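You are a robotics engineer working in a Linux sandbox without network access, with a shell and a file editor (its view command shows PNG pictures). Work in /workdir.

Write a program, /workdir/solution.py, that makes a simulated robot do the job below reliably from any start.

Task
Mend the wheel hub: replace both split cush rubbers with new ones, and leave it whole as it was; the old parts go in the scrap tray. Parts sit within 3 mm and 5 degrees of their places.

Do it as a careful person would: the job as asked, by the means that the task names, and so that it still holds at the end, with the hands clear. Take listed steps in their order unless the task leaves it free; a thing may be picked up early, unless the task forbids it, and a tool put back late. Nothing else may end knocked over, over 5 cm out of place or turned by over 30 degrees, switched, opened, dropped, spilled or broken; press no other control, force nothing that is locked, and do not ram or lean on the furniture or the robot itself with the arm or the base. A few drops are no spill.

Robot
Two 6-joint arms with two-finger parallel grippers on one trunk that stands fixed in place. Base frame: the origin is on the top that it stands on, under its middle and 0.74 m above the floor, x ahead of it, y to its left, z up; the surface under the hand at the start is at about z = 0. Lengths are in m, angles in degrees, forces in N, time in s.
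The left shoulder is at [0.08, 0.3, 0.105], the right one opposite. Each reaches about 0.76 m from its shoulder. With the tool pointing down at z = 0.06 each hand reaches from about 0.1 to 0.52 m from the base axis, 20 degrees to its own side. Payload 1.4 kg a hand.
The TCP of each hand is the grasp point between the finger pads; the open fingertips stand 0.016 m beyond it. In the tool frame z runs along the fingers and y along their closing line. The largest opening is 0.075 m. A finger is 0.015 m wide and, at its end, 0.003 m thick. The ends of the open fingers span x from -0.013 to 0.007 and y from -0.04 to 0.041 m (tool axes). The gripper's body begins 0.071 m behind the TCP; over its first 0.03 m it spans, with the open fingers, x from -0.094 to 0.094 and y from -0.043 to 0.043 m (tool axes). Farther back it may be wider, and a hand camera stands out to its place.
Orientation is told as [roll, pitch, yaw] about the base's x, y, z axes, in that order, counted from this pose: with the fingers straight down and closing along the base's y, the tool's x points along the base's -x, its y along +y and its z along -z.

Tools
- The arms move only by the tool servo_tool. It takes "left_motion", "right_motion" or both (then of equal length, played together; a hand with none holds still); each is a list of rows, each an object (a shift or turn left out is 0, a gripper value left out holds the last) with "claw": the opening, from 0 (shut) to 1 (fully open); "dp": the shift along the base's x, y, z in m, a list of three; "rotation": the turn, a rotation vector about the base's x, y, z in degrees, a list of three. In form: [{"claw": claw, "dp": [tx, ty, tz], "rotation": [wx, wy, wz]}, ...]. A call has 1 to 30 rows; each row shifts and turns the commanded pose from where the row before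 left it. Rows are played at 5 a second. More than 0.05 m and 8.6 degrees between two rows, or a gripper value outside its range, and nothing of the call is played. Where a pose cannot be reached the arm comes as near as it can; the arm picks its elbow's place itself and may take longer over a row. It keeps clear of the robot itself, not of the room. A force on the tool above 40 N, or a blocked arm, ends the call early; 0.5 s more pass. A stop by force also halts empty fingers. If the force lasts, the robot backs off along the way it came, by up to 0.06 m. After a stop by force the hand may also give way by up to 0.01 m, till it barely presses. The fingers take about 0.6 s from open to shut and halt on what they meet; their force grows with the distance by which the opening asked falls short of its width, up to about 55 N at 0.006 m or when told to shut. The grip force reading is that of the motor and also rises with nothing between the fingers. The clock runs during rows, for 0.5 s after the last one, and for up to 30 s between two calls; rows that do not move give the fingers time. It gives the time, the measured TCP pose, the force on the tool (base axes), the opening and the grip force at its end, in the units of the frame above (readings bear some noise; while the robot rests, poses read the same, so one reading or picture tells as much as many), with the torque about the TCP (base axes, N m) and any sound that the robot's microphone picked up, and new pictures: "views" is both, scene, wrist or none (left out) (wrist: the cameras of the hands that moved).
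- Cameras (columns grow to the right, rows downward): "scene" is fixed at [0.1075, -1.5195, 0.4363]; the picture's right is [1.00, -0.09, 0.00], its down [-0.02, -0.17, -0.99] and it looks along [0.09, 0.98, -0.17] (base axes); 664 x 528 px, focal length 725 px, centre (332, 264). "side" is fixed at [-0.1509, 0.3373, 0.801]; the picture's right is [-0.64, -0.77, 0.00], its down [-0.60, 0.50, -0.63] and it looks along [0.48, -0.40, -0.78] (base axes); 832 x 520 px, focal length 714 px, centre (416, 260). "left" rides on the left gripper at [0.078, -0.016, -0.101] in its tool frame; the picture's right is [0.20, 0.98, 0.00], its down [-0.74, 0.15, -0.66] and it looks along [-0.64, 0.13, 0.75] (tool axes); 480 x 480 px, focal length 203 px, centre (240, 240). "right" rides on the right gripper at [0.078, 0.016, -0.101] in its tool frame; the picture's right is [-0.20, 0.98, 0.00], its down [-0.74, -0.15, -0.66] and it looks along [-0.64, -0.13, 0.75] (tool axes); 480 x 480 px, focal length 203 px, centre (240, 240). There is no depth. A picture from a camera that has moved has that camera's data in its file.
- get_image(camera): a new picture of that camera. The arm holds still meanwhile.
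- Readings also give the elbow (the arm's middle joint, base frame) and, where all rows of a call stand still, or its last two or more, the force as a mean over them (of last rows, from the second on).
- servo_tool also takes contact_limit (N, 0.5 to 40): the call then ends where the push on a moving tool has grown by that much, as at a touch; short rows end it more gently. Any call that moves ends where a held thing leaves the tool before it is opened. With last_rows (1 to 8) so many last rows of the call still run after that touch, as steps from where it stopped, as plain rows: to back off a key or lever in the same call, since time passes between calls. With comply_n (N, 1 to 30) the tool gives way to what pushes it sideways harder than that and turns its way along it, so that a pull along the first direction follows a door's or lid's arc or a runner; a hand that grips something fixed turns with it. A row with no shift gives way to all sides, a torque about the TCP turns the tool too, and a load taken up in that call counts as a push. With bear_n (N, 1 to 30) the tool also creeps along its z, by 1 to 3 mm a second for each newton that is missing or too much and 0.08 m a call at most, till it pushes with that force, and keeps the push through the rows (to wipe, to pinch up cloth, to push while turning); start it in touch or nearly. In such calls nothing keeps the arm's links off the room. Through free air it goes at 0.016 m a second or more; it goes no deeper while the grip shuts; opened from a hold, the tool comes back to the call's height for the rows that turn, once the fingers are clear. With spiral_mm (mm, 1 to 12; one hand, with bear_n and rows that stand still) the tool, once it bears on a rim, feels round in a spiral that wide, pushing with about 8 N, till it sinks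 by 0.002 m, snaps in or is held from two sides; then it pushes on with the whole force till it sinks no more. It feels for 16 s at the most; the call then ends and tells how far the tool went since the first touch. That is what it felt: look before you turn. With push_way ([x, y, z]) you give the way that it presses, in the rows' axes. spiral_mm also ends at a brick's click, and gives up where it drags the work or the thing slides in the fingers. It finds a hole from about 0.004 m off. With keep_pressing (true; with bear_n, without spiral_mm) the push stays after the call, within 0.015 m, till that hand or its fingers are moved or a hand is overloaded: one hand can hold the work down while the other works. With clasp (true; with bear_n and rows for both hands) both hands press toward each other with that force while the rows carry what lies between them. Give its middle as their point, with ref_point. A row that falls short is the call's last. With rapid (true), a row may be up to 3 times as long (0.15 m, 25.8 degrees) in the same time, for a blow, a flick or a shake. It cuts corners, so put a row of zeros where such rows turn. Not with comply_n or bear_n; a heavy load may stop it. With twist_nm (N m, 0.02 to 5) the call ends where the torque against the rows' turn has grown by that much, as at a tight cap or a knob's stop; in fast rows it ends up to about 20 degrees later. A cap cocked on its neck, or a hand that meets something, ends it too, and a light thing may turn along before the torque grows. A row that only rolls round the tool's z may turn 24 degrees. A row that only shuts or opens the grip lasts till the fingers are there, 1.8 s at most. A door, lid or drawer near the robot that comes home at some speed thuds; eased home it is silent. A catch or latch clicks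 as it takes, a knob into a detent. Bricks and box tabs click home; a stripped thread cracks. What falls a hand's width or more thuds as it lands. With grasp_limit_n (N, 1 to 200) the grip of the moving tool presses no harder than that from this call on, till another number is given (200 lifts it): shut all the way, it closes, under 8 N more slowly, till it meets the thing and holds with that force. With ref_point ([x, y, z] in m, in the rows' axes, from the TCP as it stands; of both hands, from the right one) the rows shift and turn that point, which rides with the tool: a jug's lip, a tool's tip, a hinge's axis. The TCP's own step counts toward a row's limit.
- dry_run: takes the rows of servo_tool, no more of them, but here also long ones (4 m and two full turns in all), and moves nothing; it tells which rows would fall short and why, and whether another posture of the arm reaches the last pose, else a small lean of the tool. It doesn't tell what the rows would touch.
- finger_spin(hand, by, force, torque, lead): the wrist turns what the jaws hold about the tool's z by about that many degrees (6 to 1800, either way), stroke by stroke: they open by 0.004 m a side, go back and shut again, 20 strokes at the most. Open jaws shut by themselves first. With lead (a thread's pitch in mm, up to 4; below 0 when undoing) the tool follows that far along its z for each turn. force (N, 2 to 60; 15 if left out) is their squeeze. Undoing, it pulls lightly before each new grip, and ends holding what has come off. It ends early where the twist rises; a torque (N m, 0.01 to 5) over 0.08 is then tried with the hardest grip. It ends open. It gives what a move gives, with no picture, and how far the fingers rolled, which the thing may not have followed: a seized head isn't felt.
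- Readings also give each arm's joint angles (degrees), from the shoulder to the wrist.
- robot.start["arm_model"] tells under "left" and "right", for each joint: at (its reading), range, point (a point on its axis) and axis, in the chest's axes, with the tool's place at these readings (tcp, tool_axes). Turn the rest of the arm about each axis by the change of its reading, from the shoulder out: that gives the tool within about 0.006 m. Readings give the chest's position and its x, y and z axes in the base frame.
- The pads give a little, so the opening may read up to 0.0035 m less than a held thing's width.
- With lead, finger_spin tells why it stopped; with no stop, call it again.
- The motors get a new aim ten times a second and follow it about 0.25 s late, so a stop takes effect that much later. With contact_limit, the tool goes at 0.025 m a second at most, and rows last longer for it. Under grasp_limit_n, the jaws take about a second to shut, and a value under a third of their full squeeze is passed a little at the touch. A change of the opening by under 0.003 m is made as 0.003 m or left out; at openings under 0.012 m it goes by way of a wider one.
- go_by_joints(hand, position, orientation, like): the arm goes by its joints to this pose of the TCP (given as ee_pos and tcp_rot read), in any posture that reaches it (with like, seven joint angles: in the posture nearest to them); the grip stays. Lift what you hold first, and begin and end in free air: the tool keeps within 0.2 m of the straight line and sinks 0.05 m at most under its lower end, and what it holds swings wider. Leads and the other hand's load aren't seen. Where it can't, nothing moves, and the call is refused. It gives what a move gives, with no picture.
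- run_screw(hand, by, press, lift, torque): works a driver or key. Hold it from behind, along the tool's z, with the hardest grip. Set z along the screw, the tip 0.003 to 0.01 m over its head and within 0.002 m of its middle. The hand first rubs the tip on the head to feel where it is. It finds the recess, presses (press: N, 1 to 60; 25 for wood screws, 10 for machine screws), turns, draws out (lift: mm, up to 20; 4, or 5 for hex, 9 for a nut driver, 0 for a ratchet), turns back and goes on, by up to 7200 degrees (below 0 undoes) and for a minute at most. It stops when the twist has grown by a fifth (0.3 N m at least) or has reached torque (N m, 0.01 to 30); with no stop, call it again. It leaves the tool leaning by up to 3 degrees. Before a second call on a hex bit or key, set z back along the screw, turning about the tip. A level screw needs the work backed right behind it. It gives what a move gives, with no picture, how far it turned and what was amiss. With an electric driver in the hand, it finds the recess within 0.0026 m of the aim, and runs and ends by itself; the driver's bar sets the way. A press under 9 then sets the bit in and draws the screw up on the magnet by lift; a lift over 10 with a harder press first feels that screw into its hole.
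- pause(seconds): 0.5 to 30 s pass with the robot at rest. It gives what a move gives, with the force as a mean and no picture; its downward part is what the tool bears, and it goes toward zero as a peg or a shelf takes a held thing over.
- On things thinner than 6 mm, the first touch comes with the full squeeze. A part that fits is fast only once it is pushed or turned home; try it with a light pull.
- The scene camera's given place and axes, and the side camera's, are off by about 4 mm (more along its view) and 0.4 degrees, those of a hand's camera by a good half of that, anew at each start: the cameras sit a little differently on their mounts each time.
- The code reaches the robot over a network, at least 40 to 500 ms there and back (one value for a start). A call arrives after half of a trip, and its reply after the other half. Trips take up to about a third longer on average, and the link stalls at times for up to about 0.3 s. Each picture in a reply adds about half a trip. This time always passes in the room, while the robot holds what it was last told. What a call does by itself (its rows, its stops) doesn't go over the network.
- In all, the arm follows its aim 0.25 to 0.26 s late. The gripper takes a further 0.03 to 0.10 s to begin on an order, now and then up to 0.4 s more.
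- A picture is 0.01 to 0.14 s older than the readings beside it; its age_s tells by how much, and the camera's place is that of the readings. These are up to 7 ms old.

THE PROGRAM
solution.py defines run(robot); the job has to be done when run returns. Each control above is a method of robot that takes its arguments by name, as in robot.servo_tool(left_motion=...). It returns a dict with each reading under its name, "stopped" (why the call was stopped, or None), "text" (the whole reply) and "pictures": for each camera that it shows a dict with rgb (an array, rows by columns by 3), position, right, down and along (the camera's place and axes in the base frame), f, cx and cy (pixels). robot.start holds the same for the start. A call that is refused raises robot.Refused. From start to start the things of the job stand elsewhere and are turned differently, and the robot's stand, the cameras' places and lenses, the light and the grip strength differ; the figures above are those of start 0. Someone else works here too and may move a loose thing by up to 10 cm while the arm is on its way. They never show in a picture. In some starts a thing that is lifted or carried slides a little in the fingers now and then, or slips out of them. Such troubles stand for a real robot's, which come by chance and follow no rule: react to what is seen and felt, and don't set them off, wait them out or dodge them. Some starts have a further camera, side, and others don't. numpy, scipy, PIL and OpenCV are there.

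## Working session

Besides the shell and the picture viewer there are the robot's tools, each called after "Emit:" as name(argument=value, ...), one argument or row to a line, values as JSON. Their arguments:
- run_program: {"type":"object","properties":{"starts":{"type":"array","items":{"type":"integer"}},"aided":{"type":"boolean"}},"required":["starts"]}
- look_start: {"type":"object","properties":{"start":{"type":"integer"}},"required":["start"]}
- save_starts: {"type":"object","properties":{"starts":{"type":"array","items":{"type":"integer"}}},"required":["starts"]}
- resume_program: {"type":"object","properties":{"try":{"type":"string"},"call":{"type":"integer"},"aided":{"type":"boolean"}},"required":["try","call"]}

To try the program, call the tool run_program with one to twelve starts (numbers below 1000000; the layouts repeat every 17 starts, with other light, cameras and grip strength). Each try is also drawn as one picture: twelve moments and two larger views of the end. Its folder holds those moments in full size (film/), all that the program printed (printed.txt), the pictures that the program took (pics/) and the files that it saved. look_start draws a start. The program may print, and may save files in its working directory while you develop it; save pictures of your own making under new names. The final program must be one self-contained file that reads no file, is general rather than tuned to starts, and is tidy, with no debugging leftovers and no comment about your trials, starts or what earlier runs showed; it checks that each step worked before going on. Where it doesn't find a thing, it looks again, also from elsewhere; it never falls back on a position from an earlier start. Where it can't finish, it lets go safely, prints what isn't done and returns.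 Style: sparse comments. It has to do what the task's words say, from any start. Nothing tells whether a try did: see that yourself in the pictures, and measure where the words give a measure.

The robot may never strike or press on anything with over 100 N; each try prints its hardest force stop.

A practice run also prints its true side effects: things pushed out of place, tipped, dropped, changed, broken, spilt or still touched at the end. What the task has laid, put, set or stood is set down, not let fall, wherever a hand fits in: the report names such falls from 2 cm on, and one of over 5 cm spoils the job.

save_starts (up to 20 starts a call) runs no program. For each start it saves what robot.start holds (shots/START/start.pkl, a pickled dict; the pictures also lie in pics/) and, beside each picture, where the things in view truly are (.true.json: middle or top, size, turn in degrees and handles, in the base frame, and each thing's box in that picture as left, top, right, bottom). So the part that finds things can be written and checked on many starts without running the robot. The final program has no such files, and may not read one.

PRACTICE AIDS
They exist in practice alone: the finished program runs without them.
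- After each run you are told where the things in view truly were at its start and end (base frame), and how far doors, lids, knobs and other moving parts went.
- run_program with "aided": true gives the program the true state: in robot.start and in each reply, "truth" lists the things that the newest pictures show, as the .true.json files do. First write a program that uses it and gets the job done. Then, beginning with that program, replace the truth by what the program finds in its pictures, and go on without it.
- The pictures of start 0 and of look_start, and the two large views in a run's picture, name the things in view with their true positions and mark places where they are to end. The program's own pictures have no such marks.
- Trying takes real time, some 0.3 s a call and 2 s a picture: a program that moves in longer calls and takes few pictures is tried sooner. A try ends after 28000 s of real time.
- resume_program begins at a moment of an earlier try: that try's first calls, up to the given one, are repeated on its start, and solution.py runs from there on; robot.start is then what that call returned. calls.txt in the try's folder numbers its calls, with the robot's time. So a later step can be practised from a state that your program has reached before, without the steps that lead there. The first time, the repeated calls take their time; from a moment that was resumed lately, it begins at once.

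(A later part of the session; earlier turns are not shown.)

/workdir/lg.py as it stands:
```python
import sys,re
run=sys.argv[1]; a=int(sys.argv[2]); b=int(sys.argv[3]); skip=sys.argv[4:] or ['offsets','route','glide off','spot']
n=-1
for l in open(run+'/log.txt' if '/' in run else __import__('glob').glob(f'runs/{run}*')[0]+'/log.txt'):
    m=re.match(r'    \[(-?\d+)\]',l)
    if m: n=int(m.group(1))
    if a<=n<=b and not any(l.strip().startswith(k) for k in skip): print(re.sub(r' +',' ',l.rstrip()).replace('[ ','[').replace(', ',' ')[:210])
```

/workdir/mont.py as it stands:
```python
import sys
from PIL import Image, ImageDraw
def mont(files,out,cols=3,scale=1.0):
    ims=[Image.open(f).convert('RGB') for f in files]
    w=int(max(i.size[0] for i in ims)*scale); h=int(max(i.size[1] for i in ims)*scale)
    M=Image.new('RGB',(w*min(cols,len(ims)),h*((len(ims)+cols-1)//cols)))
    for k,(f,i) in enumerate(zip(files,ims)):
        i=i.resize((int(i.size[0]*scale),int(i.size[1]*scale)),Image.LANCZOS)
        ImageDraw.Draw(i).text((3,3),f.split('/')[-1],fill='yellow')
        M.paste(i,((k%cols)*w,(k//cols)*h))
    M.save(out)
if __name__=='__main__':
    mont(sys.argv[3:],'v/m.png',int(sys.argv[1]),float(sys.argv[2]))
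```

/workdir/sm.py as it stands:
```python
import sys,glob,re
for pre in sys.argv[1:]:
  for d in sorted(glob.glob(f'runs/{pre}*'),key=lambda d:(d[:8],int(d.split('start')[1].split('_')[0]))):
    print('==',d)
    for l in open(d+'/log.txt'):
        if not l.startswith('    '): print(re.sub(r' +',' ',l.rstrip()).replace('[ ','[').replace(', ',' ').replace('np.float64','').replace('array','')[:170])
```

Emit:
run_program(
  starts=[17,21,22,23,24,25,26,27,28,31],
  aided=true,
)

```text
start 17: the program ran to its end; ended at 275 s after 118 calls; force stops 0; side effects: none; picture: runs/020_start17/film.png
truly, at the start (base frame, m): cush rubber middle [0.188, 0.02, 0.014], turned -129.0 degrees; cush rubber middle [0.141, 0.137, 0.014], turned -176.0 degrees; sprocket carrier middle [0.31, 0.0, 0.082], turned -90.0 degrees; axle spacer middle [0.31, 0.0, 0.112], turned -90.0 degrees; scrap tray top [0.353, 0.178, 0.004], turned -86.0 degrees; cork friction plate middle [0.415, -0.4, 0.016], turned -12.0 degrees; scrap tray middle [0.353, 0.178, 0.015], turned -86.0 degrees; cork friction plate middle [0.255, -0.4, 0.016], turned -64.0 degrees; ribbed board middle [0.415, -0.48, 0.007], turned -90.0 degrees; ribbed board middle [0.255, -0.48, 0.007], turned -90.0 degrees; cork friction plate middle [0.415, -0.56, 0.016], turned -38.0 degrees; wheel hub leaflet middle [0.542, 0.013, 0.133], turned -86.0 degrees; cork friction plate middle [0.255, -0.56, 0.016], turned -90.0 degrees; wheel hub middle [0.31, 0.0, 0.033], turned -90.0 degrees
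truly, at the end (base frame, m): cush rubber middle [0.356, 0.0, 0.062], turned -90.0 degrees; cush rubber middle [0.273, -0.026, 0.062], turned 41.0 degrees; cush rubber middle [0.273, 0.027, 0.062], turned -90.0 degrees; cush rubber middle [0.325, 0.044, 0.062], turned 101.0 degrees; cush rubber middle [0.324, -0.044, 0.062], turned -90.0 degrees; sprocket carrier middle [0.31, 0.0, 0.082], turned -90.0 degrees; axle spacer middle [0.31, 0.0, 0.112], turned -90.0 degrees; split cush rubber middle [0.353, 0.207, 0.018], turned -98.0 degrees; split cush rubber middle [0.355, 0.151, 0.018], turned -90.0 degrees; scrap tray top [0.353, 0.178, 0.004], turned -86.0 degrees; cork friction plate middle [0.255, -0.4, 0.016], turned -64.0 degrees; ribbed board middle [0.255, -0.48, 0.007], turned -90.0 degrees; cork friction plate middle [0.255, -0.56, 0.016], turned -90.0 degrees; scrap tray middle [0.353, 0.178, 0.015], turned -86.0 degrees; cork friction plate middle [0.415, -0.4, 0.016], turned -12.0 degrees; ribbed board middle [0.415, -0.48, 0.007], turned -90.0 degrees

start 21: the program ran to its end; ended at 290 s after 111 calls; force stops 0; side effects: none; picture: runs/020_start21/film.png
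truly, at the start (base frame, m): cush rubber middle [0.439, -0.122, 0.014], turned -99.0 degrees; cush rubber middle [0.208, 0.093, 0.014], turned -34.0 degrees; cush rubber middle [0.324, -0.094, 0.062], turned -90.0 degrees; sprocket carrier middle [0.31, -0.05, 0.082], turned -90.0 degrees; axle spacer middle [0.31, -0.05, 0.112], turned -90.0 degrees; split cush rubber middle [0.273, -0.077, 0.062], turned -90.0 degrees; scrap tray top [0.36, 0.17, 0.004], turned -90.0 degrees; scrap tray middle [0.36, 0.17, 0.015], turned -90.0 degrees; cork friction plate middle [0.415, -0.45, 0.016], turned -12.0 degrees; cork friction plate middle [0.255, -0.45, 0.016], turned -64.0 degrees; ribbed board middle [0.415, -0.53, 0.007], turned -90.0 degrees; wheel hub middle [0.31, -0.05, 0.033], turned -90.0 degrees; wheel hub leaflet middle [0.592, -0.071, 0.133], turned -91.0 degrees; ribbed board middle [0.255, -0.53, 0.007], turned -90.0 degrees; cork friction plate middle [0.415, -0.61, 0.016], turned -38.0 degrees; cork friction plate middle [0.255, -0.61, 0.016], turned -90.0 degrees
truly, at the end (base frame, m): cush rubber middle [0.356, -0.05, 0.062], turned -90.0 degrees; cush rubber middle [0.323, -0.006, 0.062], turned -50.0 degrees; cush rubber middle [0.273, -0.023, 0.062], turned -90.0 degrees; cush rubber middle [0.273, -0.078, 0.062], turned -86.0 degrees; cush rubber middle [0.324, -0.094, 0.062], turned -90.0 degrees; sprocket carrier middle [0.31, -0.05, 0.082], turned -90.0 degrees; axle spacer middle [0.31, -0.05, 0.112], turned -90.0 degrees; split cush rubber middle [0.361, 0.198, 0.018], turned -91.0 degrees; split cush rubber middle [0.36, 0.142, 0.018], turned -90.0 degrees; scrap tray top [0.36, 0.17, 0.004], turned -90.0 degrees; cork friction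 plate middle [0.255, -0.45, 0.016], turned -64.0 degrees; ribbed board middle [0.255, -0.53, 0.007], turned -90.0 degrees; scrap tray middle [0.36, 0.17, 0.015], turned -90.0 degrees; cork friction plate middle [0.255, -0.61, 0.016], turned -90.0 degrees; cork friction plate middle [0.415, -0.45, 0.016], turned -12.0 degrees; ribbed board middle [0.415, -0.53, 0.007], turned -90.0 degrees

start 22: the program ran to its end; ended at 315 s after 114 calls; force stops 0; side effects: none; picture: runs/020_start22/film.png
truly, at the start (base frame, m): cush rubber middle [0.126, 0.102, 0.014], turned -93.0 degrees; cush rubber middle [0.273, -0.023, 0.062], turned -90.0 degrees; cush rubber middle [0.118, 0.048, 0.014], turned -139.0 degrees; cush rubber middle [0.324, -0.094, 0.062], turned -90.0 degrees; sprocket carrier middle [0.31, -0.05, 0.082], turned -90.0 degrees; axle spacer middle [0.31, -0.05, 0.112], turned -90.0 degrees; split cush rubber middle [0.273, -0.077, 0.062], turned -90.0 degrees; scrap tray top [0.36, 0.17, 0.004], turned -90.0 degrees; scrap tray middle [0.36, 0.17, 0.015], turned -90.0 degrees; cork friction plate middle [0.415, -0.45, 0.016], turned -12.0 degrees; cork friction plate middle [0.255, -0.45, 0.016], turned -64.0 degrees; ribbed board middle [0.415, -0.53, 0.007], turned -90.0 degrees; wheel hub middle [0.31, -0.05, 0.033], turned -90.0 degrees; wheel hub leaflet middle [0.558, 0.065, 0.133], turned -89.0 degrees; ribbed board middle [0.255, -0.53, 0.007], turned -90.0 degrees; cork friction plate middle [0.415, -0.61, 0.016], turned -38.0 degrees
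truly, at the end (base frame, m): cush rubber middle [0.356, -0.05, 0.062], turned -90.0 degrees; cush rubber middle [0.324, -0.006, 0.062], turned -143.0 degrees; cush rubber middle [0.273, -0.023, 0.062], turned -90.0 degrees; cush rubber middle [0.272, -0.077, 0.062], turned -121.0 degrees; cush rubber middle [0.324, -0.094, 0.062], turned -90.0 degrees; sprocket carrier middle [0.31, -0.05, 0.082], turned -90.0 degrees; axle spacer middle [0.31, -0.05, 0.112], turned -90.0 degrees; split cush rubber middle [0.36, 0.142, 0.018], turned -91.0 degrees; split cush rubber middle [0.362, 0.196, 0.018], turned -91.0 degrees; cork friction plate middle [0.255, -0.45, 0.016], turned -64.0 degrees; ribbed board middle [0.255, -0.53, 0.007], turned -90.0 degrees; cork friction plate middle [0.255, -0.61, 0.016], turned -90.0 degrees; cork friction plate middle [0.415, -0.45, 0.016], turned -12.0 degrees; scrap tray middle [0.36, 0.17, 0.015], turned -90.0 degrees; ribbed board middle [0.415, -0.53, 0.007], turned -90.0 degrees; cork friction plate middle [0.415, -0.61, 0.016], turned -38.0 degrees

start 23: the program ran to its end; ended at 190 s after 72 calls; force stops 1, the hardest at 57 N; side effects: none; picture: runs/020_start23/film.png
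truly, at the start (base frame, m): cush rubber middle [0.356, -0.05, 0.062], turned -90.0 degrees; cush rubber middle [0.341, -0.165, 0.014], turned 27.0 degrees; cush rubber middle [0.286, 0.109, 0.014], turned 170.0 degrees; cush rubber middle [0.324, -0.094, 0.062], turned -90.0 degrees; sprocket carrier middle [0.31, -0.05, 0.082], turned -90.0 degrees; axle spacer middle [0.31, -0.05, 0.112], turned -90.0 degrees; split cush rubber middle [0.273, -0.077, 0.062], turned -90.0 degrees; scrap tray top [0.239, 0.27, 0.004], turned -27.0 degrees; cork friction plate middle [0.415, -0.45, 0.016], turned -12.0 degrees; scrap tray middle [0.239, 0.27, 0.015], turned -27.0 degrees; cork friction plate middle [0.255, -0.45, 0.016], turned -64.0 degrees; wheel hub leaflet middle [0.556, -0.108, 0.133], turned -81.0 degrees; ribbed board middle [0.415, -0.53, 0.007], turned -90.0 degrees; wheel hub middle [0.31, -0.05, 0.033], turned -90.0 degrees; ribbed board middle [0.255, -0.53, 0.007], turned -90.0 degrees; cork friction plate middle [0.415, -0.61, 0.016], turned -38.0 degrees
truly, at the end (base frame, m): cush rubber middle [0.356, -0.05, 0.062], turned -90.0 degrees; cush rubber middle [0.341, -0.165, 0.014], turned 27.0 degrees; cush rubber middle [0.273, -0.023, 0.062], turned -90.0 degrees; cush rubber middle [0.286, 0.109, 0.014], turned 170.0 degrees; cush rubber middle [0.324, -0.094, 0.062], turned -90.0 degrees; sprocket carrier middle [0.124, -0.102, 0.026], turned -87.0 degrees; axle spacer middle [0.124, -0.102, 0.056], turned -86.0 degrees; split cush rubber middle [0.214, 0.283, 0.018], turned -119.0 degrees; split cush rubber middle [0.216, 0.281, 0.046], turned -90.0 degrees; scrap tray top [0.239, 0.27, 0.004], turned -27.0 degrees; scrap tray middle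 [0.239, 0.27, 0.015], turned -27.0 degrees; cork friction plate middle [0.255, -0.45, 0.016], turned -64.0 degrees; ribbed board middle [0.255, -0.53, 0.007], turned -90.0 degrees; cork friction plate middle [0.415, -0.45, 0.016], turned -12.0 degrees; cork friction plate middle [0.255, -0.61, 0.016], turned -90.0 degrees; ribbed board middle [0.415, -0.53, 0.007], turned -90.0 degrees
! 37 the split rubber is not seen in the tray
! 53 the split rubber is not seen in the tray
Not finished (the split rubber is not to be seen): 2 split rubber(s) not in the scrap tray; 2 pocket(s) without a good rubber; the carrier is not back on the hub

start 24: the program ran to its end; ended at 342 s after 118 calls; force stops 0; side effects: none; picture: runs/020_start24/film.png
truly, at the start (base frame, m): cush rubber middle [0.356, -0.05, 0.062], turned -90.0 degrees; cush rubber middle [0.151, 0.147, 0.014], turned -69.0 degrees; cush rubber middle [0.198, 0.237, 0.014], turned 41.0 degrees; sprocket carrier middle [0.31, -0.05, 0.082], turned -90.0 degrees; axle spacer middle [0.31, -0.05, 0.112], turned -90.0 degrees; split cush rubber middle [0.324, -0.006, 0.062], turned -90.0 degrees; scrap tray top [0.36, 0.17, 0.004], turned -90.0 degrees; scrap tray middle [0.36, 0.17, 0.015], turned -90.0 degrees; cork friction plate middle [0.415, -0.45, 0.016], turned -12.0 degrees; wheel hub leaflet middle [0.563, -0.132, 0.133], turned -92.0 degrees; cork friction plate middle [0.255, -0.45, 0.016], turned -64.0 degrees; ribbed board middle [0.415, -0.53, 0.007], turned -90.0 degrees; wheel hub middle [0.31, -0.05, 0.033], turned -90.0 degrees; ribbed board middle [0.255, -0.53, 0.007], turned -90.0 degrees; cork friction plate middle [0.415, -0.61, 0.016], turned -38.0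 degrees; cork friction plate middle [0.255, -0.61, 0.016], turned -90.0 degrees
truly, at the end (base frame, m): cush rubber middle [0.356, -0.05, 0.062], turned -90.0 degrees; cush rubber middle [0.324, -0.007, 0.062], turned 44.0 degrees; cush rubber middle [0.273, -0.023, 0.062], turned -90.0 degrees; cush rubber middle [0.273, -0.078, 0.062], turned 91.0 degrees; cush rubber middle [0.324, -0.094, 0.062], turned -90.0 degrees; sprocket carrier middle [0.31, -0.051, 0.082], turned -90.0 degrees; axle spacer middle [0.311, -0.051, 0.112], turned -90.0 degrees; split cush rubber middle [0.361, 0.198, 0.018], turned -91.0 degrees; split cush rubber middle [0.362, 0.141, 0.018], turned -90.0 degrees; scrap tray top [0.36, 0.17, 0.004], turned -90.0 degrees; cork friction plate middle [0.255, -0.45, 0.016], turned -64.0 degrees; ribbed board middle [0.255, -0.53, 0.007], turned -90.0 degrees; scrap tray middle [0.36, 0.17, 0.015], turned -90.0 degrees; cork friction plate middle [0.255, -0.61, 0.016], turned -90.0 degrees; cork friction plate middle [0.415, -0.45, 0.016], turned -12.0 degrees; ribbed board middle [0.415, -0.53, 0.007], turned -90.0 degrees

start 25: the program ran to its end; ended at 355 s after 140 calls; force stops 0; side effects: none; picture: runs/020_start25/film.png
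truly, at the start (base frame, m): cush rubber middle [0.007, 0.42, 0.014], turned -30.0 degrees; cush rubber middle [0.33, 0.322, 0.014], turned 177.0 degrees; sprocket carrier middle [0.26, 0.2, 0.082], turned -90.0 degrees; axle spacer middle [0.26, 0.2, 0.112], turned -90.0 degrees; scrap tray top [0.21, 0.519, 0.004], turned -22.0 degrees; ribbed board middle [0.365, -0.28, 0.007], turned -90.0 degrees; cork friction plate middle [0.365, -0.36, 0.016], turned -38.0 degrees; wheel hub leaflet middle [0.541, 0.231, 0.133], turned -91.0 degrees; cork friction plate middle [0.365, -0.2, 0.016], turned -12.0 degrees; wheel hub middle [0.26, 0.2, 0.033], turned -90.0 degrees; ribbed board middle [0.205, -0.28, 0.007], turned -90.0 degrees; cork friction plate middle [0.205, -0.36, 0.016], turned -90.0 degrees; cork friction plate middle [0.205, -0.2, 0.016], turned -64.0 degrees; parts board middle [0.38, -0.55, 0.011], turned -90.0 degrees; clutch leaflet middle [0.555, -0.55, 0.133], turned -90.0 degrees; scrap tray middle [0.21, 0.519, 0.015], turned -22.0 degrees
truly, at the end (base frame, m): cush rubber middle [0.274, 0.243, 0.062], turned 148.0 degrees; sprocket carrier middle [0.26, 0.2, 0.082], turned -90.0 degrees; axle spacer middle [0.26, 0.2, 0.112], turned -90.0 degrees; cork friction plate middle [0.205, -0.36, 0.016], turned -90.0 degrees; scrap tray middle [0.21, 0.519, 0.015], turned -22.0 degrees; ribbed board middle [0.205, -0.28, 0.007], turned -90.0 degrees; cork friction plate middle [0.365, -0.36, 0.016], turned -38.0 degrees; wheel hub middle [0.26, 0.2, 0.033], turned -90.0 degrees; ribbed board middle [0.365, -0.28, 0.007], turned -90.0 degrees; parts board middle [0.38, -0.55, 0.011], turned -90.0 degrees; cork friction plate middle [0.205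, -0.2, 0.016], turned -64.0 degrees; cork friction plate middle [0.365, -0.2, 0.016], turned -12.0 degrees; wheel hub leaflet middle [0.541, 0.231, 0.133], turned -91.0 degrees; clutch leaflet middle [0.555, -0.55, 0.133], turned -90.0 degrees; steel clutch plate middle [0.205, -0.74, 0.015], turned -79.0 degrees; pressure plate middle [0.365, -0.74, 0.016], turned -73.0 degrees

start 26: the program ran to its end; ended at 288 s after 117 calls; force stops 0; side effects: none; picture: runs/020_start26/film.png
truly, at the start (base frame, m): cush rubber middle [0.001, 0.108, 0.014], turned 12.0 degrees; cush rubber middle [0.135, 0.04, 0.014], turned -89.0 degrees; sprocket carrier middle [0.26, 0.0, 0.082], turned -90.0 degrees; axle spacer middle [0.26, 0.0, 0.112], turned -90.0 degrees; split cush rubber middle [0.223, -0.027, 0.062], turned -90.0 degrees; scrap tray top [0.31, 0.22, 0.004], turned -90.0 degrees; cork friction plate middle [0.365, -0.4, 0.016], turned -12.0 degrees; scrap tray middle [0.31, 0.22, 0.015], turned -90.0 degrees; ribbed board middle [0.365, -0.48, 0.007], turned -90.0 degrees; cork friction plate middle [0.205, -0.4, 0.016], turned -64.0 degrees; cork friction plate middle [0.365, -0.56, 0.016], turned -38.0 degrees; ribbed board middle [0.205, -0.48, 0.007], turned -90.0 degrees; wheel hub leaflet middle [0.525, 0.023, 0.133], turned -94.0 degrees; wheel hub middle [0.26, 0.0, 0.033], turned -90.0 degrees; cork friction plate middle [0.205, -0.56, 0.016], turned -90.0 degrees
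truly, at the end (base frame, m): cush rubber middle [0.306, 0.0, 0.062], turned -90.0 degrees; cush rubber middle [0.274, 0.043, 0.062], turned -99.0 degrees; cush rubber middle [0.223, 0.027, 0.062], turned -90.0 degrees; cush rubber middle [0.222, -0.027, 0.062], turned 151.0 degrees; cush rubber middle [0.274, -0.044, 0.062], turned -90.0 degrees; sprocket carrier middle [0.26, 0.0, 0.082], turned -90.0 degrees; axle spacer middle [0.26, 0.0, 0.112], turned -90.0 degrees; split cush rubber middle [0.307, 0.196, 0.018], turned -70.0 degrees; split cush rubber middle [0.31, 0.248, 0.018], turned -61.0 degrees; scrap tray top [0.31, 0.22, 0.004], turned -90.0 degrees; cork friction plate middle [0.205, -0.4, 0.016], turned -64.0 degrees; ribbed board middle [0.205, -0.48, 0.007], turned -90.0 degrees; cork friction plate middle [0.205, -0.56, 0.016], turned -90.0 degrees; cork friction plate middle [0.365, -0.4, 0.016], turned -12.0 degrees; scrap tray middle [0.31, 0.22, 0.015], turned -90.0 degrees; ribbed board middle [0.365, -0.48, 0.007], turned -90.0 degrees

start 27: the program ran to its end; ended at 293 s after 110 calls; force stops 0; side effects: none; picture: runs/020_start27/film.png
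truly, at the start (base frame, m): cush rubber middle [0.279, 0.274, 0.014], turned 99.0 degrees; cush rubber middle [0.273, 0.177, 0.062], turned -90.0 degrees; cush rubber middle [0.143, 0.152, 0.014], turned -23.0 degrees; cush rubber middle [0.324, 0.106, 0.062], turned -90.0 degrees; sprocket carrier middle [0.31, 0.15, 0.082], turned -90.0 degrees; axle spacer middle [0.31, 0.15, 0.112], turned -90.0 degrees; split cush rubber middle [0.273, 0.123, 0.062], turned -90.0 degrees; cork friction plate middle [0.415, -0.25, 0.016], turned -12.0 degrees; ribbed board middle [0.415, -0.33, 0.007], turned -90.0 degrees; cork friction plate middle [0.415, -0.41, 0.016], turned -38.0 degrees; wheel hub leaflet middle [0.56, 0.226, 0.133], turned -83.0 degrees; cork friction plate middle [0.255, -0.25, 0.016], turned -64.0 degrees; ribbed board middle [0.255, -0.33, 0.007], turned -90.0 degrees; wheel hub middle [0.31, 0.15, 0.033], turned -90.0 degrees; cork friction plate middle [0.255, -0.41, 0.016], turned -90.0 degrees; scrap tray middle [0.204, 0.481, 0.015], turned -55.0 degrees
truly, at the end (base frame, m): cush rubber middle [0.324, 0.194, 0.062], turned -10.0 degrees; cush rubber middle [0.272, 0.123, 0.062], turned 35.0 degrees; cush rubber middle [0.324, 0.106, 0.062], turned -90.0 degrees; sprocket carrier middle [0.31, 0.15, 0.082], turned -90.0 degrees; axle spacer middle [0.31, 0.15, 0.112], turned -90.0 degrees; split cush rubber middle [0.189, 0.506, 0.018], turned -81.0 degrees; split cush rubber middle [0.22, 0.458, 0.018], turned -90.0 degrees; scrap tray top [0.204, 0.481, 0.004], turned -55.0 degrees; cork friction plate middle [0.255, -0.41, 0.016], turned -90.0 degrees; scrap tray middle [0.204, 0.481, 0.015], turned -55.0 degrees; ribbed board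 middle [0.255, -0.33, 0.007], turned -90.0 degrees; cork friction plate middle [0.255, -0.25, 0.016], turned -64.0 degrees; cork friction plate middle [0.415, -0.41, 0.016], turned -38.0 degrees; ribbed board middle [0.415, -0.33, 0.007], turned -90.0 degrees; cork friction plate middle [0.415, -0.25, 0.016], turned -12.0 degrees; wheel hub middle [0.31, 0.15, 0.033], turned -90.0 degrees
! 31 the tray is not where it was thought to be

start 28: the program ran to its end; ended at 276 s after 121 calls; force stops 0; side effects: none; picture: runs/020_start28/film.png
truly, at the start (base frame, m): cush rubber middle [0.351, 0.111, 0.014], turned -105.0 degrees; cush rubber middle [0.137, 0.039, 0.014], turned 30.0 degrees; cush rubber middle [0.324, -0.094, 0.062], turned -90.0 degrees; sprocket carrier middle [0.31, -0.05, 0.082], turned -90.0 degrees; axle spacer middle [0.31, -0.05, 0.112], turned -90.0 degrees; split cush rubber middle [0.273, -0.077, 0.062], turned -90.0 degrees; scrap tray top [0.245, 0.25, 0.004], turned 115.0 degrees; cork friction plate middle [0.415, -0.45, 0.016], turned -12.0 degrees; scrap tray middle [0.245, 0.25, 0.015], turned 115.0 degrees; cork friction plate middle [0.255, -0.45, 0.016], turned -64.0 degrees; wheel hub leaflet middle [0.55, -0.113, 0.133], turned -80.0 degrees; ribbed board middle [0.415, -0.53, 0.007], turned -90.0 degrees; wheel hub middle [0.31, -0.05, 0.033], turned -90.0 degrees; ribbed board middle [0.255, -0.53, 0.007], turned -90.0 degrees; cork friction plate middle [0.415, -0.61, 0.016], turned -38.0 degrees; cork friction plate middle [0.255, -0.61, 0.016], turned -90.0 degrees
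truly, at the end (base frame, m): cush rubber middle [0.356, -0.05, 0.062], turned -90.0 degrees; cush rubber middle [0.324, -0.006, 0.062], turned -148.0 degrees; cush rubber middle [0.273, -0.023, 0.062], turned -90.0 degrees; cush rubber middle [0.273, -0.077, 0.062], turned 51.0 degrees; cush rubber middle [0.324, -0.094, 0.062], turned -90.0 degrees; sprocket carrier middle [0.31, -0.05, 0.082], turned -90.0 degrees; axle spacer middle [0.311, -0.05, 0.112], turned -90.0 degrees; split cush rubber middle [0.258, 0.227, 0.018], turned -81.0 degrees; split cush rubber middle [0.229, 0.287, 0.018], turned -90.0 degrees; scrap tray top [0.245, 0.25, 0.004], turned 115.0 degrees; cork friction plate middle [0.255, -0.45, 0.016], turned -64.0 degrees; scrap tray middle [0.245, 0.25, 0.015], turned 115.0 degrees; ribbed board middle [0.255, -0.53, 0.007], turned -90.0 degrees; cork friction plate middle [0.255, -0.61, 0.016], turned -90.0 degrees; cork friction plate middle [0.415, -0.45, 0.016], turned -12.0 degrees; ribbed board middle [0.415, -0.53, 0.007], turned -90.0 degrees

start 31: the program ran to its end; ended at 302 s after 109 calls; force stops 0; side effects: none; picture: runs/020_start31/film.png
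truly, at the start (base frame, m): cush rubber middle [0.285, -0.173, 0.014], turned 21.0 degrees; cush rubber middle [-0.027, 0.246, 0.014], turned -148.0 degrees; sprocket carrier middle [0.21, -0.05, 0.082], turned -90.0 degrees; axle spacer middle [0.21, -0.05, 0.112], turned -90.0 degrees; split cush rubber middle [0.173, -0.077, 0.062], turned -90.0 degrees; scrap tray top [0.257, 0.143, 0.004], turned 66.0 degrees; cork friction plate middle [0.315, -0.45, 0.016], turned -12.0 degrees; scrap tray middle [0.257, 0.143, 0.015], turned 66.0 degrees; ribbed board middle [0.315, -0.53, 0.007], turned -90.0 degrees; wheel hub leaflet middle [0.472, 0.021, 0.133], turned -93.0 degrees; cork friction plate middle [0.155, -0.45, 0.016], turned -64.0 degrees; wheel hub middle [0.21, -0.05, 0.033], turned -90.0 degrees; cork friction plate middle [0.315, -0.61, 0.016], turned -38.0 degrees; ribbed board middle [0.155, -0.53, 0.007], turned -90.0 degrees
truly, at the end (base frame, m): cush rubber middle [0.256, -0.05, 0.062], turned -90.0 degrees; cush rubber middle [0.172, -0.078, 0.062], turned 89.0 degrees; cush rubber middle [0.173, -0.023, 0.062], turned -90.0 degrees; cush rubber middle [0.224, -0.006, 0.062], turned -108.0 degrees; cush rubber middle [0.224, -0.094, 0.062], turned -90.0 degrees; sprocket carrier middle [0.21, -0.05, 0.082], turned -90.0 degrees; axle spacer middle [0.209, -0.051, 0.112], turned -90.0 degrees; split cush rubber middle [0.269, 0.17, 0.018], turned -90.0 degrees; split cush rubber middle [0.239, 0.105, 0.018], turned -90.0 degrees; scrap tray top [0.257, 0.143, 0.004], turned 66.0 degrees; cork friction plate middle [0.155, -0.45, 0.016], turned -64.0 degrees; cork friction plate middle [0.315, -0.45, 0.016], turned -12.0 degrees; ribbed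 board middle [0.155, -0.53, 0.007], turned -90.0 degrees; ribbed board middle [0.315, -0.53, 0.007], turned -90.0 degrees; cork friction plate middle [0.155, -0.61, 0.016], turned -90.0 degrees; cork friction plate middle [0.315, -0.61, 0.016], turned -38.0 degrees
```

```bash
cd /workdir && grep SLIDE runs/020*/log.txt | cut -c6-150 | head -20; python3 sm.py 020 | grep -E "==|down|entry|mount|note" | cut -c1-110 | tr '\n' '|' | sed 's/==/\n==/g' | cut -c1-700; echo; python3 lg.py 020_start23 31 37 | cut -c1-200; ls runs/020_start23/o03*; python3 mont.py 3 0.55 runs/020_start23/o032_left.jpg runs/020_start23/o037_left.jpg runs/020_start27/o031_left.jpg
```

```text
020_start23/log.txt:   SLIDE 49 split cush rubber [ 1.7  0.4 -5.1] tilt 0 1 w 0.0238
020_start23/log.txt:   SLIDE 50 split cush rubber [ 1.  -0.1 -5. ] tilt 0 1 w 0.0238
020_start23/log.txt:   SLIDE 51 split cush rubber [ 1.6 -0.4 -5.1] tilt 0 1 w 0.0238
020_start24/log.txt:   SLIDE 70 cush rubber [ 0.1  1.9 -4.5] tilt 1 2 w 0.0236
020_start24/log.txt:   SLIDE 71 cush rubber [ 0.   1.8 -6.1] tilt 1 2 w 0.0236
020_start24/log.txt:   SLIDE 72 cush rubber [ 0.1  1.5 -6.7] tilt 1 2 w 0.0236
020_start28/log.txt:   SLIDE 70 cush rubber [-0.6  2.1 -4.4] tilt 1 1 w 0.023

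== runs/020_start17| down -0.3 [-2.2 1.3 10. ]| entry 66 [-0.5 0.7 9.4] true z 10 tilt 0 [-1.4 -2.4 0. ]| entry 84 [0.1 -0.8 10.1] true z 10 tilt 0 [-2.4 1. 0.5]| mount 0 12.5 [1.9 2.7 -5.9]|
== runs/020_start21| down -1.1 [2.9 1.9 9.3]| entry 63 [0.4 0.5 8.6] true z 9 tilt 1 [-0.5 0.7 4.2]| entry 80 [-0.1 -0.3 9.2] true z 9 tilt 0 [-2.2 -3.5 0.3]| mount 0 13.0 [-0.4 -0.6 -6.4]|
== runs/020_start22| down -0.4 [3.9 1.5 6.5]| entry 62 [0.6 0.1 7.6] true z 8 tilt 1 [1.6 0.8 2.4]| entry 79 [0.2 0.8 10.5] true z 10 tilt 1 [0. -1.4 0.2]| mount 0 14.3 [-1. -0.7 -3.7]|
== runs/020_start23| down 2.2 [2. 0.2 9.4]| note 49 stopped in row 4 (left hand): the force on the tool passed its limit at 57 N (the readings are from a| note 50 stopped in row 4 (left hand): the force on the tool passed its limit at 57 N (the readings are from a|
== runs/020_start24| down -2.1 [-1.2 1.9 8.9]| entry 60 [1.2 -0.7 11.1] true z 8 tilt 0 [3.5 -2.2 5. ]| entry 85 [0.3 -0.6 8. ] true z 9 tilt 1 [1.8 -3.1 4.2]| mount 0 14.0 [0.2 0.2 -4.9]|
== runs/020_start25| down 1.1 [1.2 -5.5 7.5]| entry 88 [1.2 -1.5 9.4] true z 9 tilt 1 [-0.5 -2.6 6. ]| note 99 stopped in row 3 (left hand): the arm was blocked; the commanded pose is now the measured one None| note 100 stopped in row 2 (left hand): the arm was blocked; the commanded pose is now the measured one None| entry 107 [0.1 -1.4 8.5] true z 9 tilt 1 [0.6 -1.1 3.5]| mount 0 12.6 [0.3 0. -4.4]|
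== runs/020_start26| down -1.1 [1.4 2.4 9.8]| entry 63 [-0. 1. 8.4] true z 9 tilt 1 [-0.9 -1.4 0.5]| entry 84 [0.6 0.1 8.9] true z 9 tilt 0 [2.7 -2.3 3.6]| mount 0 13.2 [2.1 1.9 -5.1]|
== runs/020_start27| down 3.2 [1.8 -5.1 6.4]| entry 60 [1.4 -0.7 9. ] true z 8 tilt 0 [3.6 -2.9 3.7]| entry 76 [0.8 -0.9 8.8] true z 9 tilt 1 [-2.1 0. 0.9]| mount 0 18.1 [1.6 -1. -2.2]|
== runs/020_start28| down -0.9 [3.2 1.5 6.8]| entry 64 [0.2 0.3 8. ] true z 10 tilt 1 [2.3 1.8 3.5]| entry 84 [-0.5 -1.7 10.1] true z 10 tilt 0 [-0.2 0.1 3.8]| mount 0 18.1 [1.6 1.7 -0.5]|
== runs/020_start31| down 6.6 [-2.1 3. 5.5]| entry 59 [0.6 -0.2 7.9] true z 8 tilt 0 [0.9 -1.8 1.1]| entry 76 [-0. -1.9 8.1] true z 8 tilt 1 [1.9 -3. 3.5]| mount 0 14.1 [0.1 2.8 -4.8]|

 [31] t 79.1 left [0.3205 -0.0196 0.1344] [-5.4 0.3 49.1] F [-2.2 1.6 -1.4] w 0.0232 60.3
 TRUTH split c [0.325 -0.007 0.108] -89.0 1
 held 0.91 [1. 0.6 18.8] [0.2 0.2 18.7]
 hold [0.9 0.6 32.8] rot [-75.9 163.2 -0.1] world [327.4 -7.2 93.3] rot [-0.2 -0.2 -0.5]
 hub [311.9 -50.1 62.3] rot [0.1 -0.1 -0.7] 0.91
 [32] t 83.7 left [0.2232 0.2885 0.1098] [-1.7 -4.1 20.1] F [1.8 0.1 1.2] w 0.0232 59.8
 TRUTH split c [0.222 0.286 0.088] -118.0 1
 held 0.33 [1.5 -0. 18.9] [0.2 0.2 18.7]
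 hold [1.5 -0. 32.9] rot [-75.9 163.2 -0.1] world [221.6 285.1 74.2] rot [-0.3 0.3 -29.6]
 tray [238.3 269.8 0. ] rot [0. 0. 152.8] 0.99
 [33] t 85.3 left [0.2163 0.2849 0.0749] [-1.8 -4.6 19.9] F [1.3 -0.2 0.5] w 0.0232 60.1
 TRUTH split c [0.215 0.284 0.054] -118.0 1
 [34] t 86.7 left [0.2149 0.2846 0.0447] [-1.5 -4.7 19.5] F [-0.2 -0.6 1.6] w 0.0232 59.1
 TRUTH split c [0.214 0.283 0.023] -119.0 1
 [35] t 87.9 left [0.2155 0.2846 0.0395] [-1.6 -4.7 19.5] F [0.1 0.0 0.3] w 0.0232 59.8 stopped in row 3 (left hand): the force on the tool changed by as much as was asked; the commanded pose now lies
 TRUTH split c [0.214 0.283 0.018] -119.0 1
 [36] t 89.1 left [0.2155 0.2851 0.0396] [-1.6 -4.7 19.4] F [-0.4 0.1 -0.2] w 0.0423 0.1
 TRUTH split c [0.214 0.283 0.018] -119.0 0
 [37] t 91.1 left [0.2146 0.2863 0.1086] [-1.5 -4.6 19.5] F [-0.2 0.5 -1.2] w 0.0423 0.1
 in tray [] [0.2139 0.2822 0.0177]
! 37 the split rubber is not seen in the tray
 grasp split rubber left 1.42 lean 8 [63. 36. 64. 67. 91. 3.]
runs/020_start23/o031_left.jpg
runs/020_start23/o032_left.jpg
runs/020_start23/o037_left.jpg
runs/020_start23/o038_left.jpg
runs/020_start23/o039_left.jpg
```

View /workdir/v/m.png

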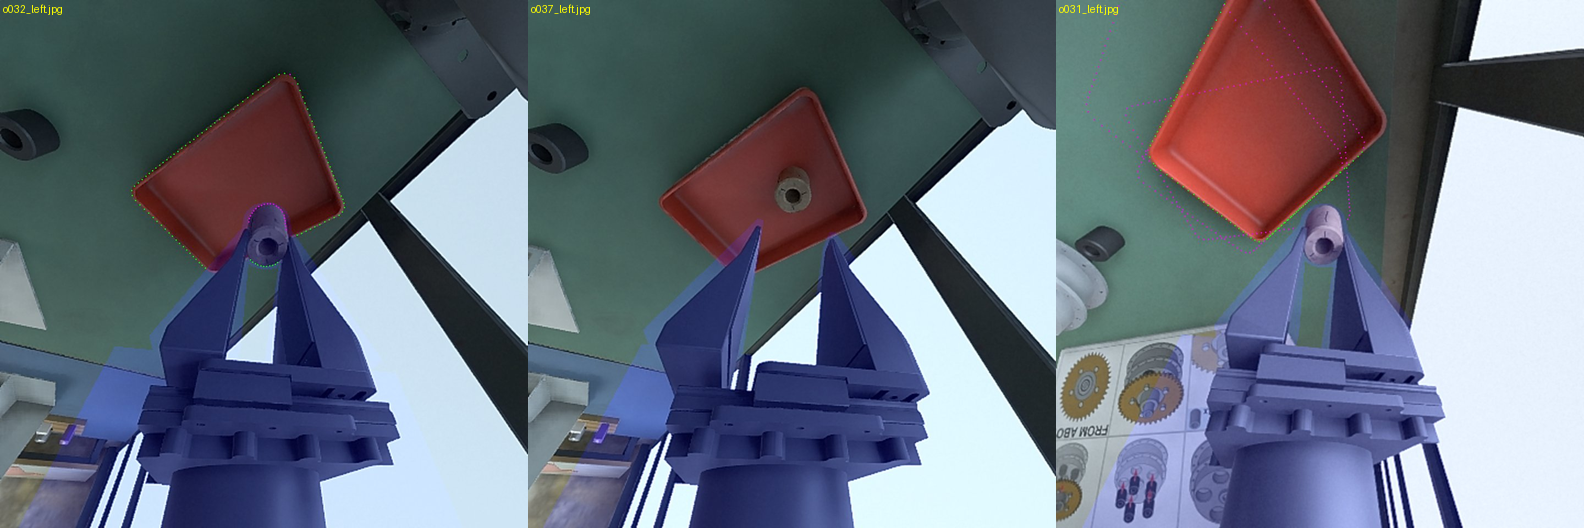

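```bash
cd /workdir && ls && wc -l src/*.py
```

```text
base.py
build.py
crop.py
e_bias.py
e_cal.py
e_ins.py
e_pull.py
e_push.py
e_survey.py
ed.py
fitdim.py
fitfing.py
lg.py
mont.py
pics
runs
shots
sm.py
solution.py
src
src_v1
start0
t_cal.py
t_cal2.py
t_cal3.py
t_cal4.py
t_cal5.py
t_cal6.py
t_edge.py
t_fk.py
t_held.py
t_kinds.py
t_mask.py
t_rub.py
t_run.py
t_shape.py
t_sq.py
t_sq2.py
t_survey.py
t_tray.py
t_truth.py
util.py
v
vis.py
  114 src/1_geometry.py
  259 src/2_vision.py
  177 src/3_find.py
  111 src/4_kinematics.py
  181 src/5_arm.py
   96 src/6_scene.py
  198 src/7_bench.py
  425 src/8_job.py
   92 src/9_dbg.py
 1653 total
```

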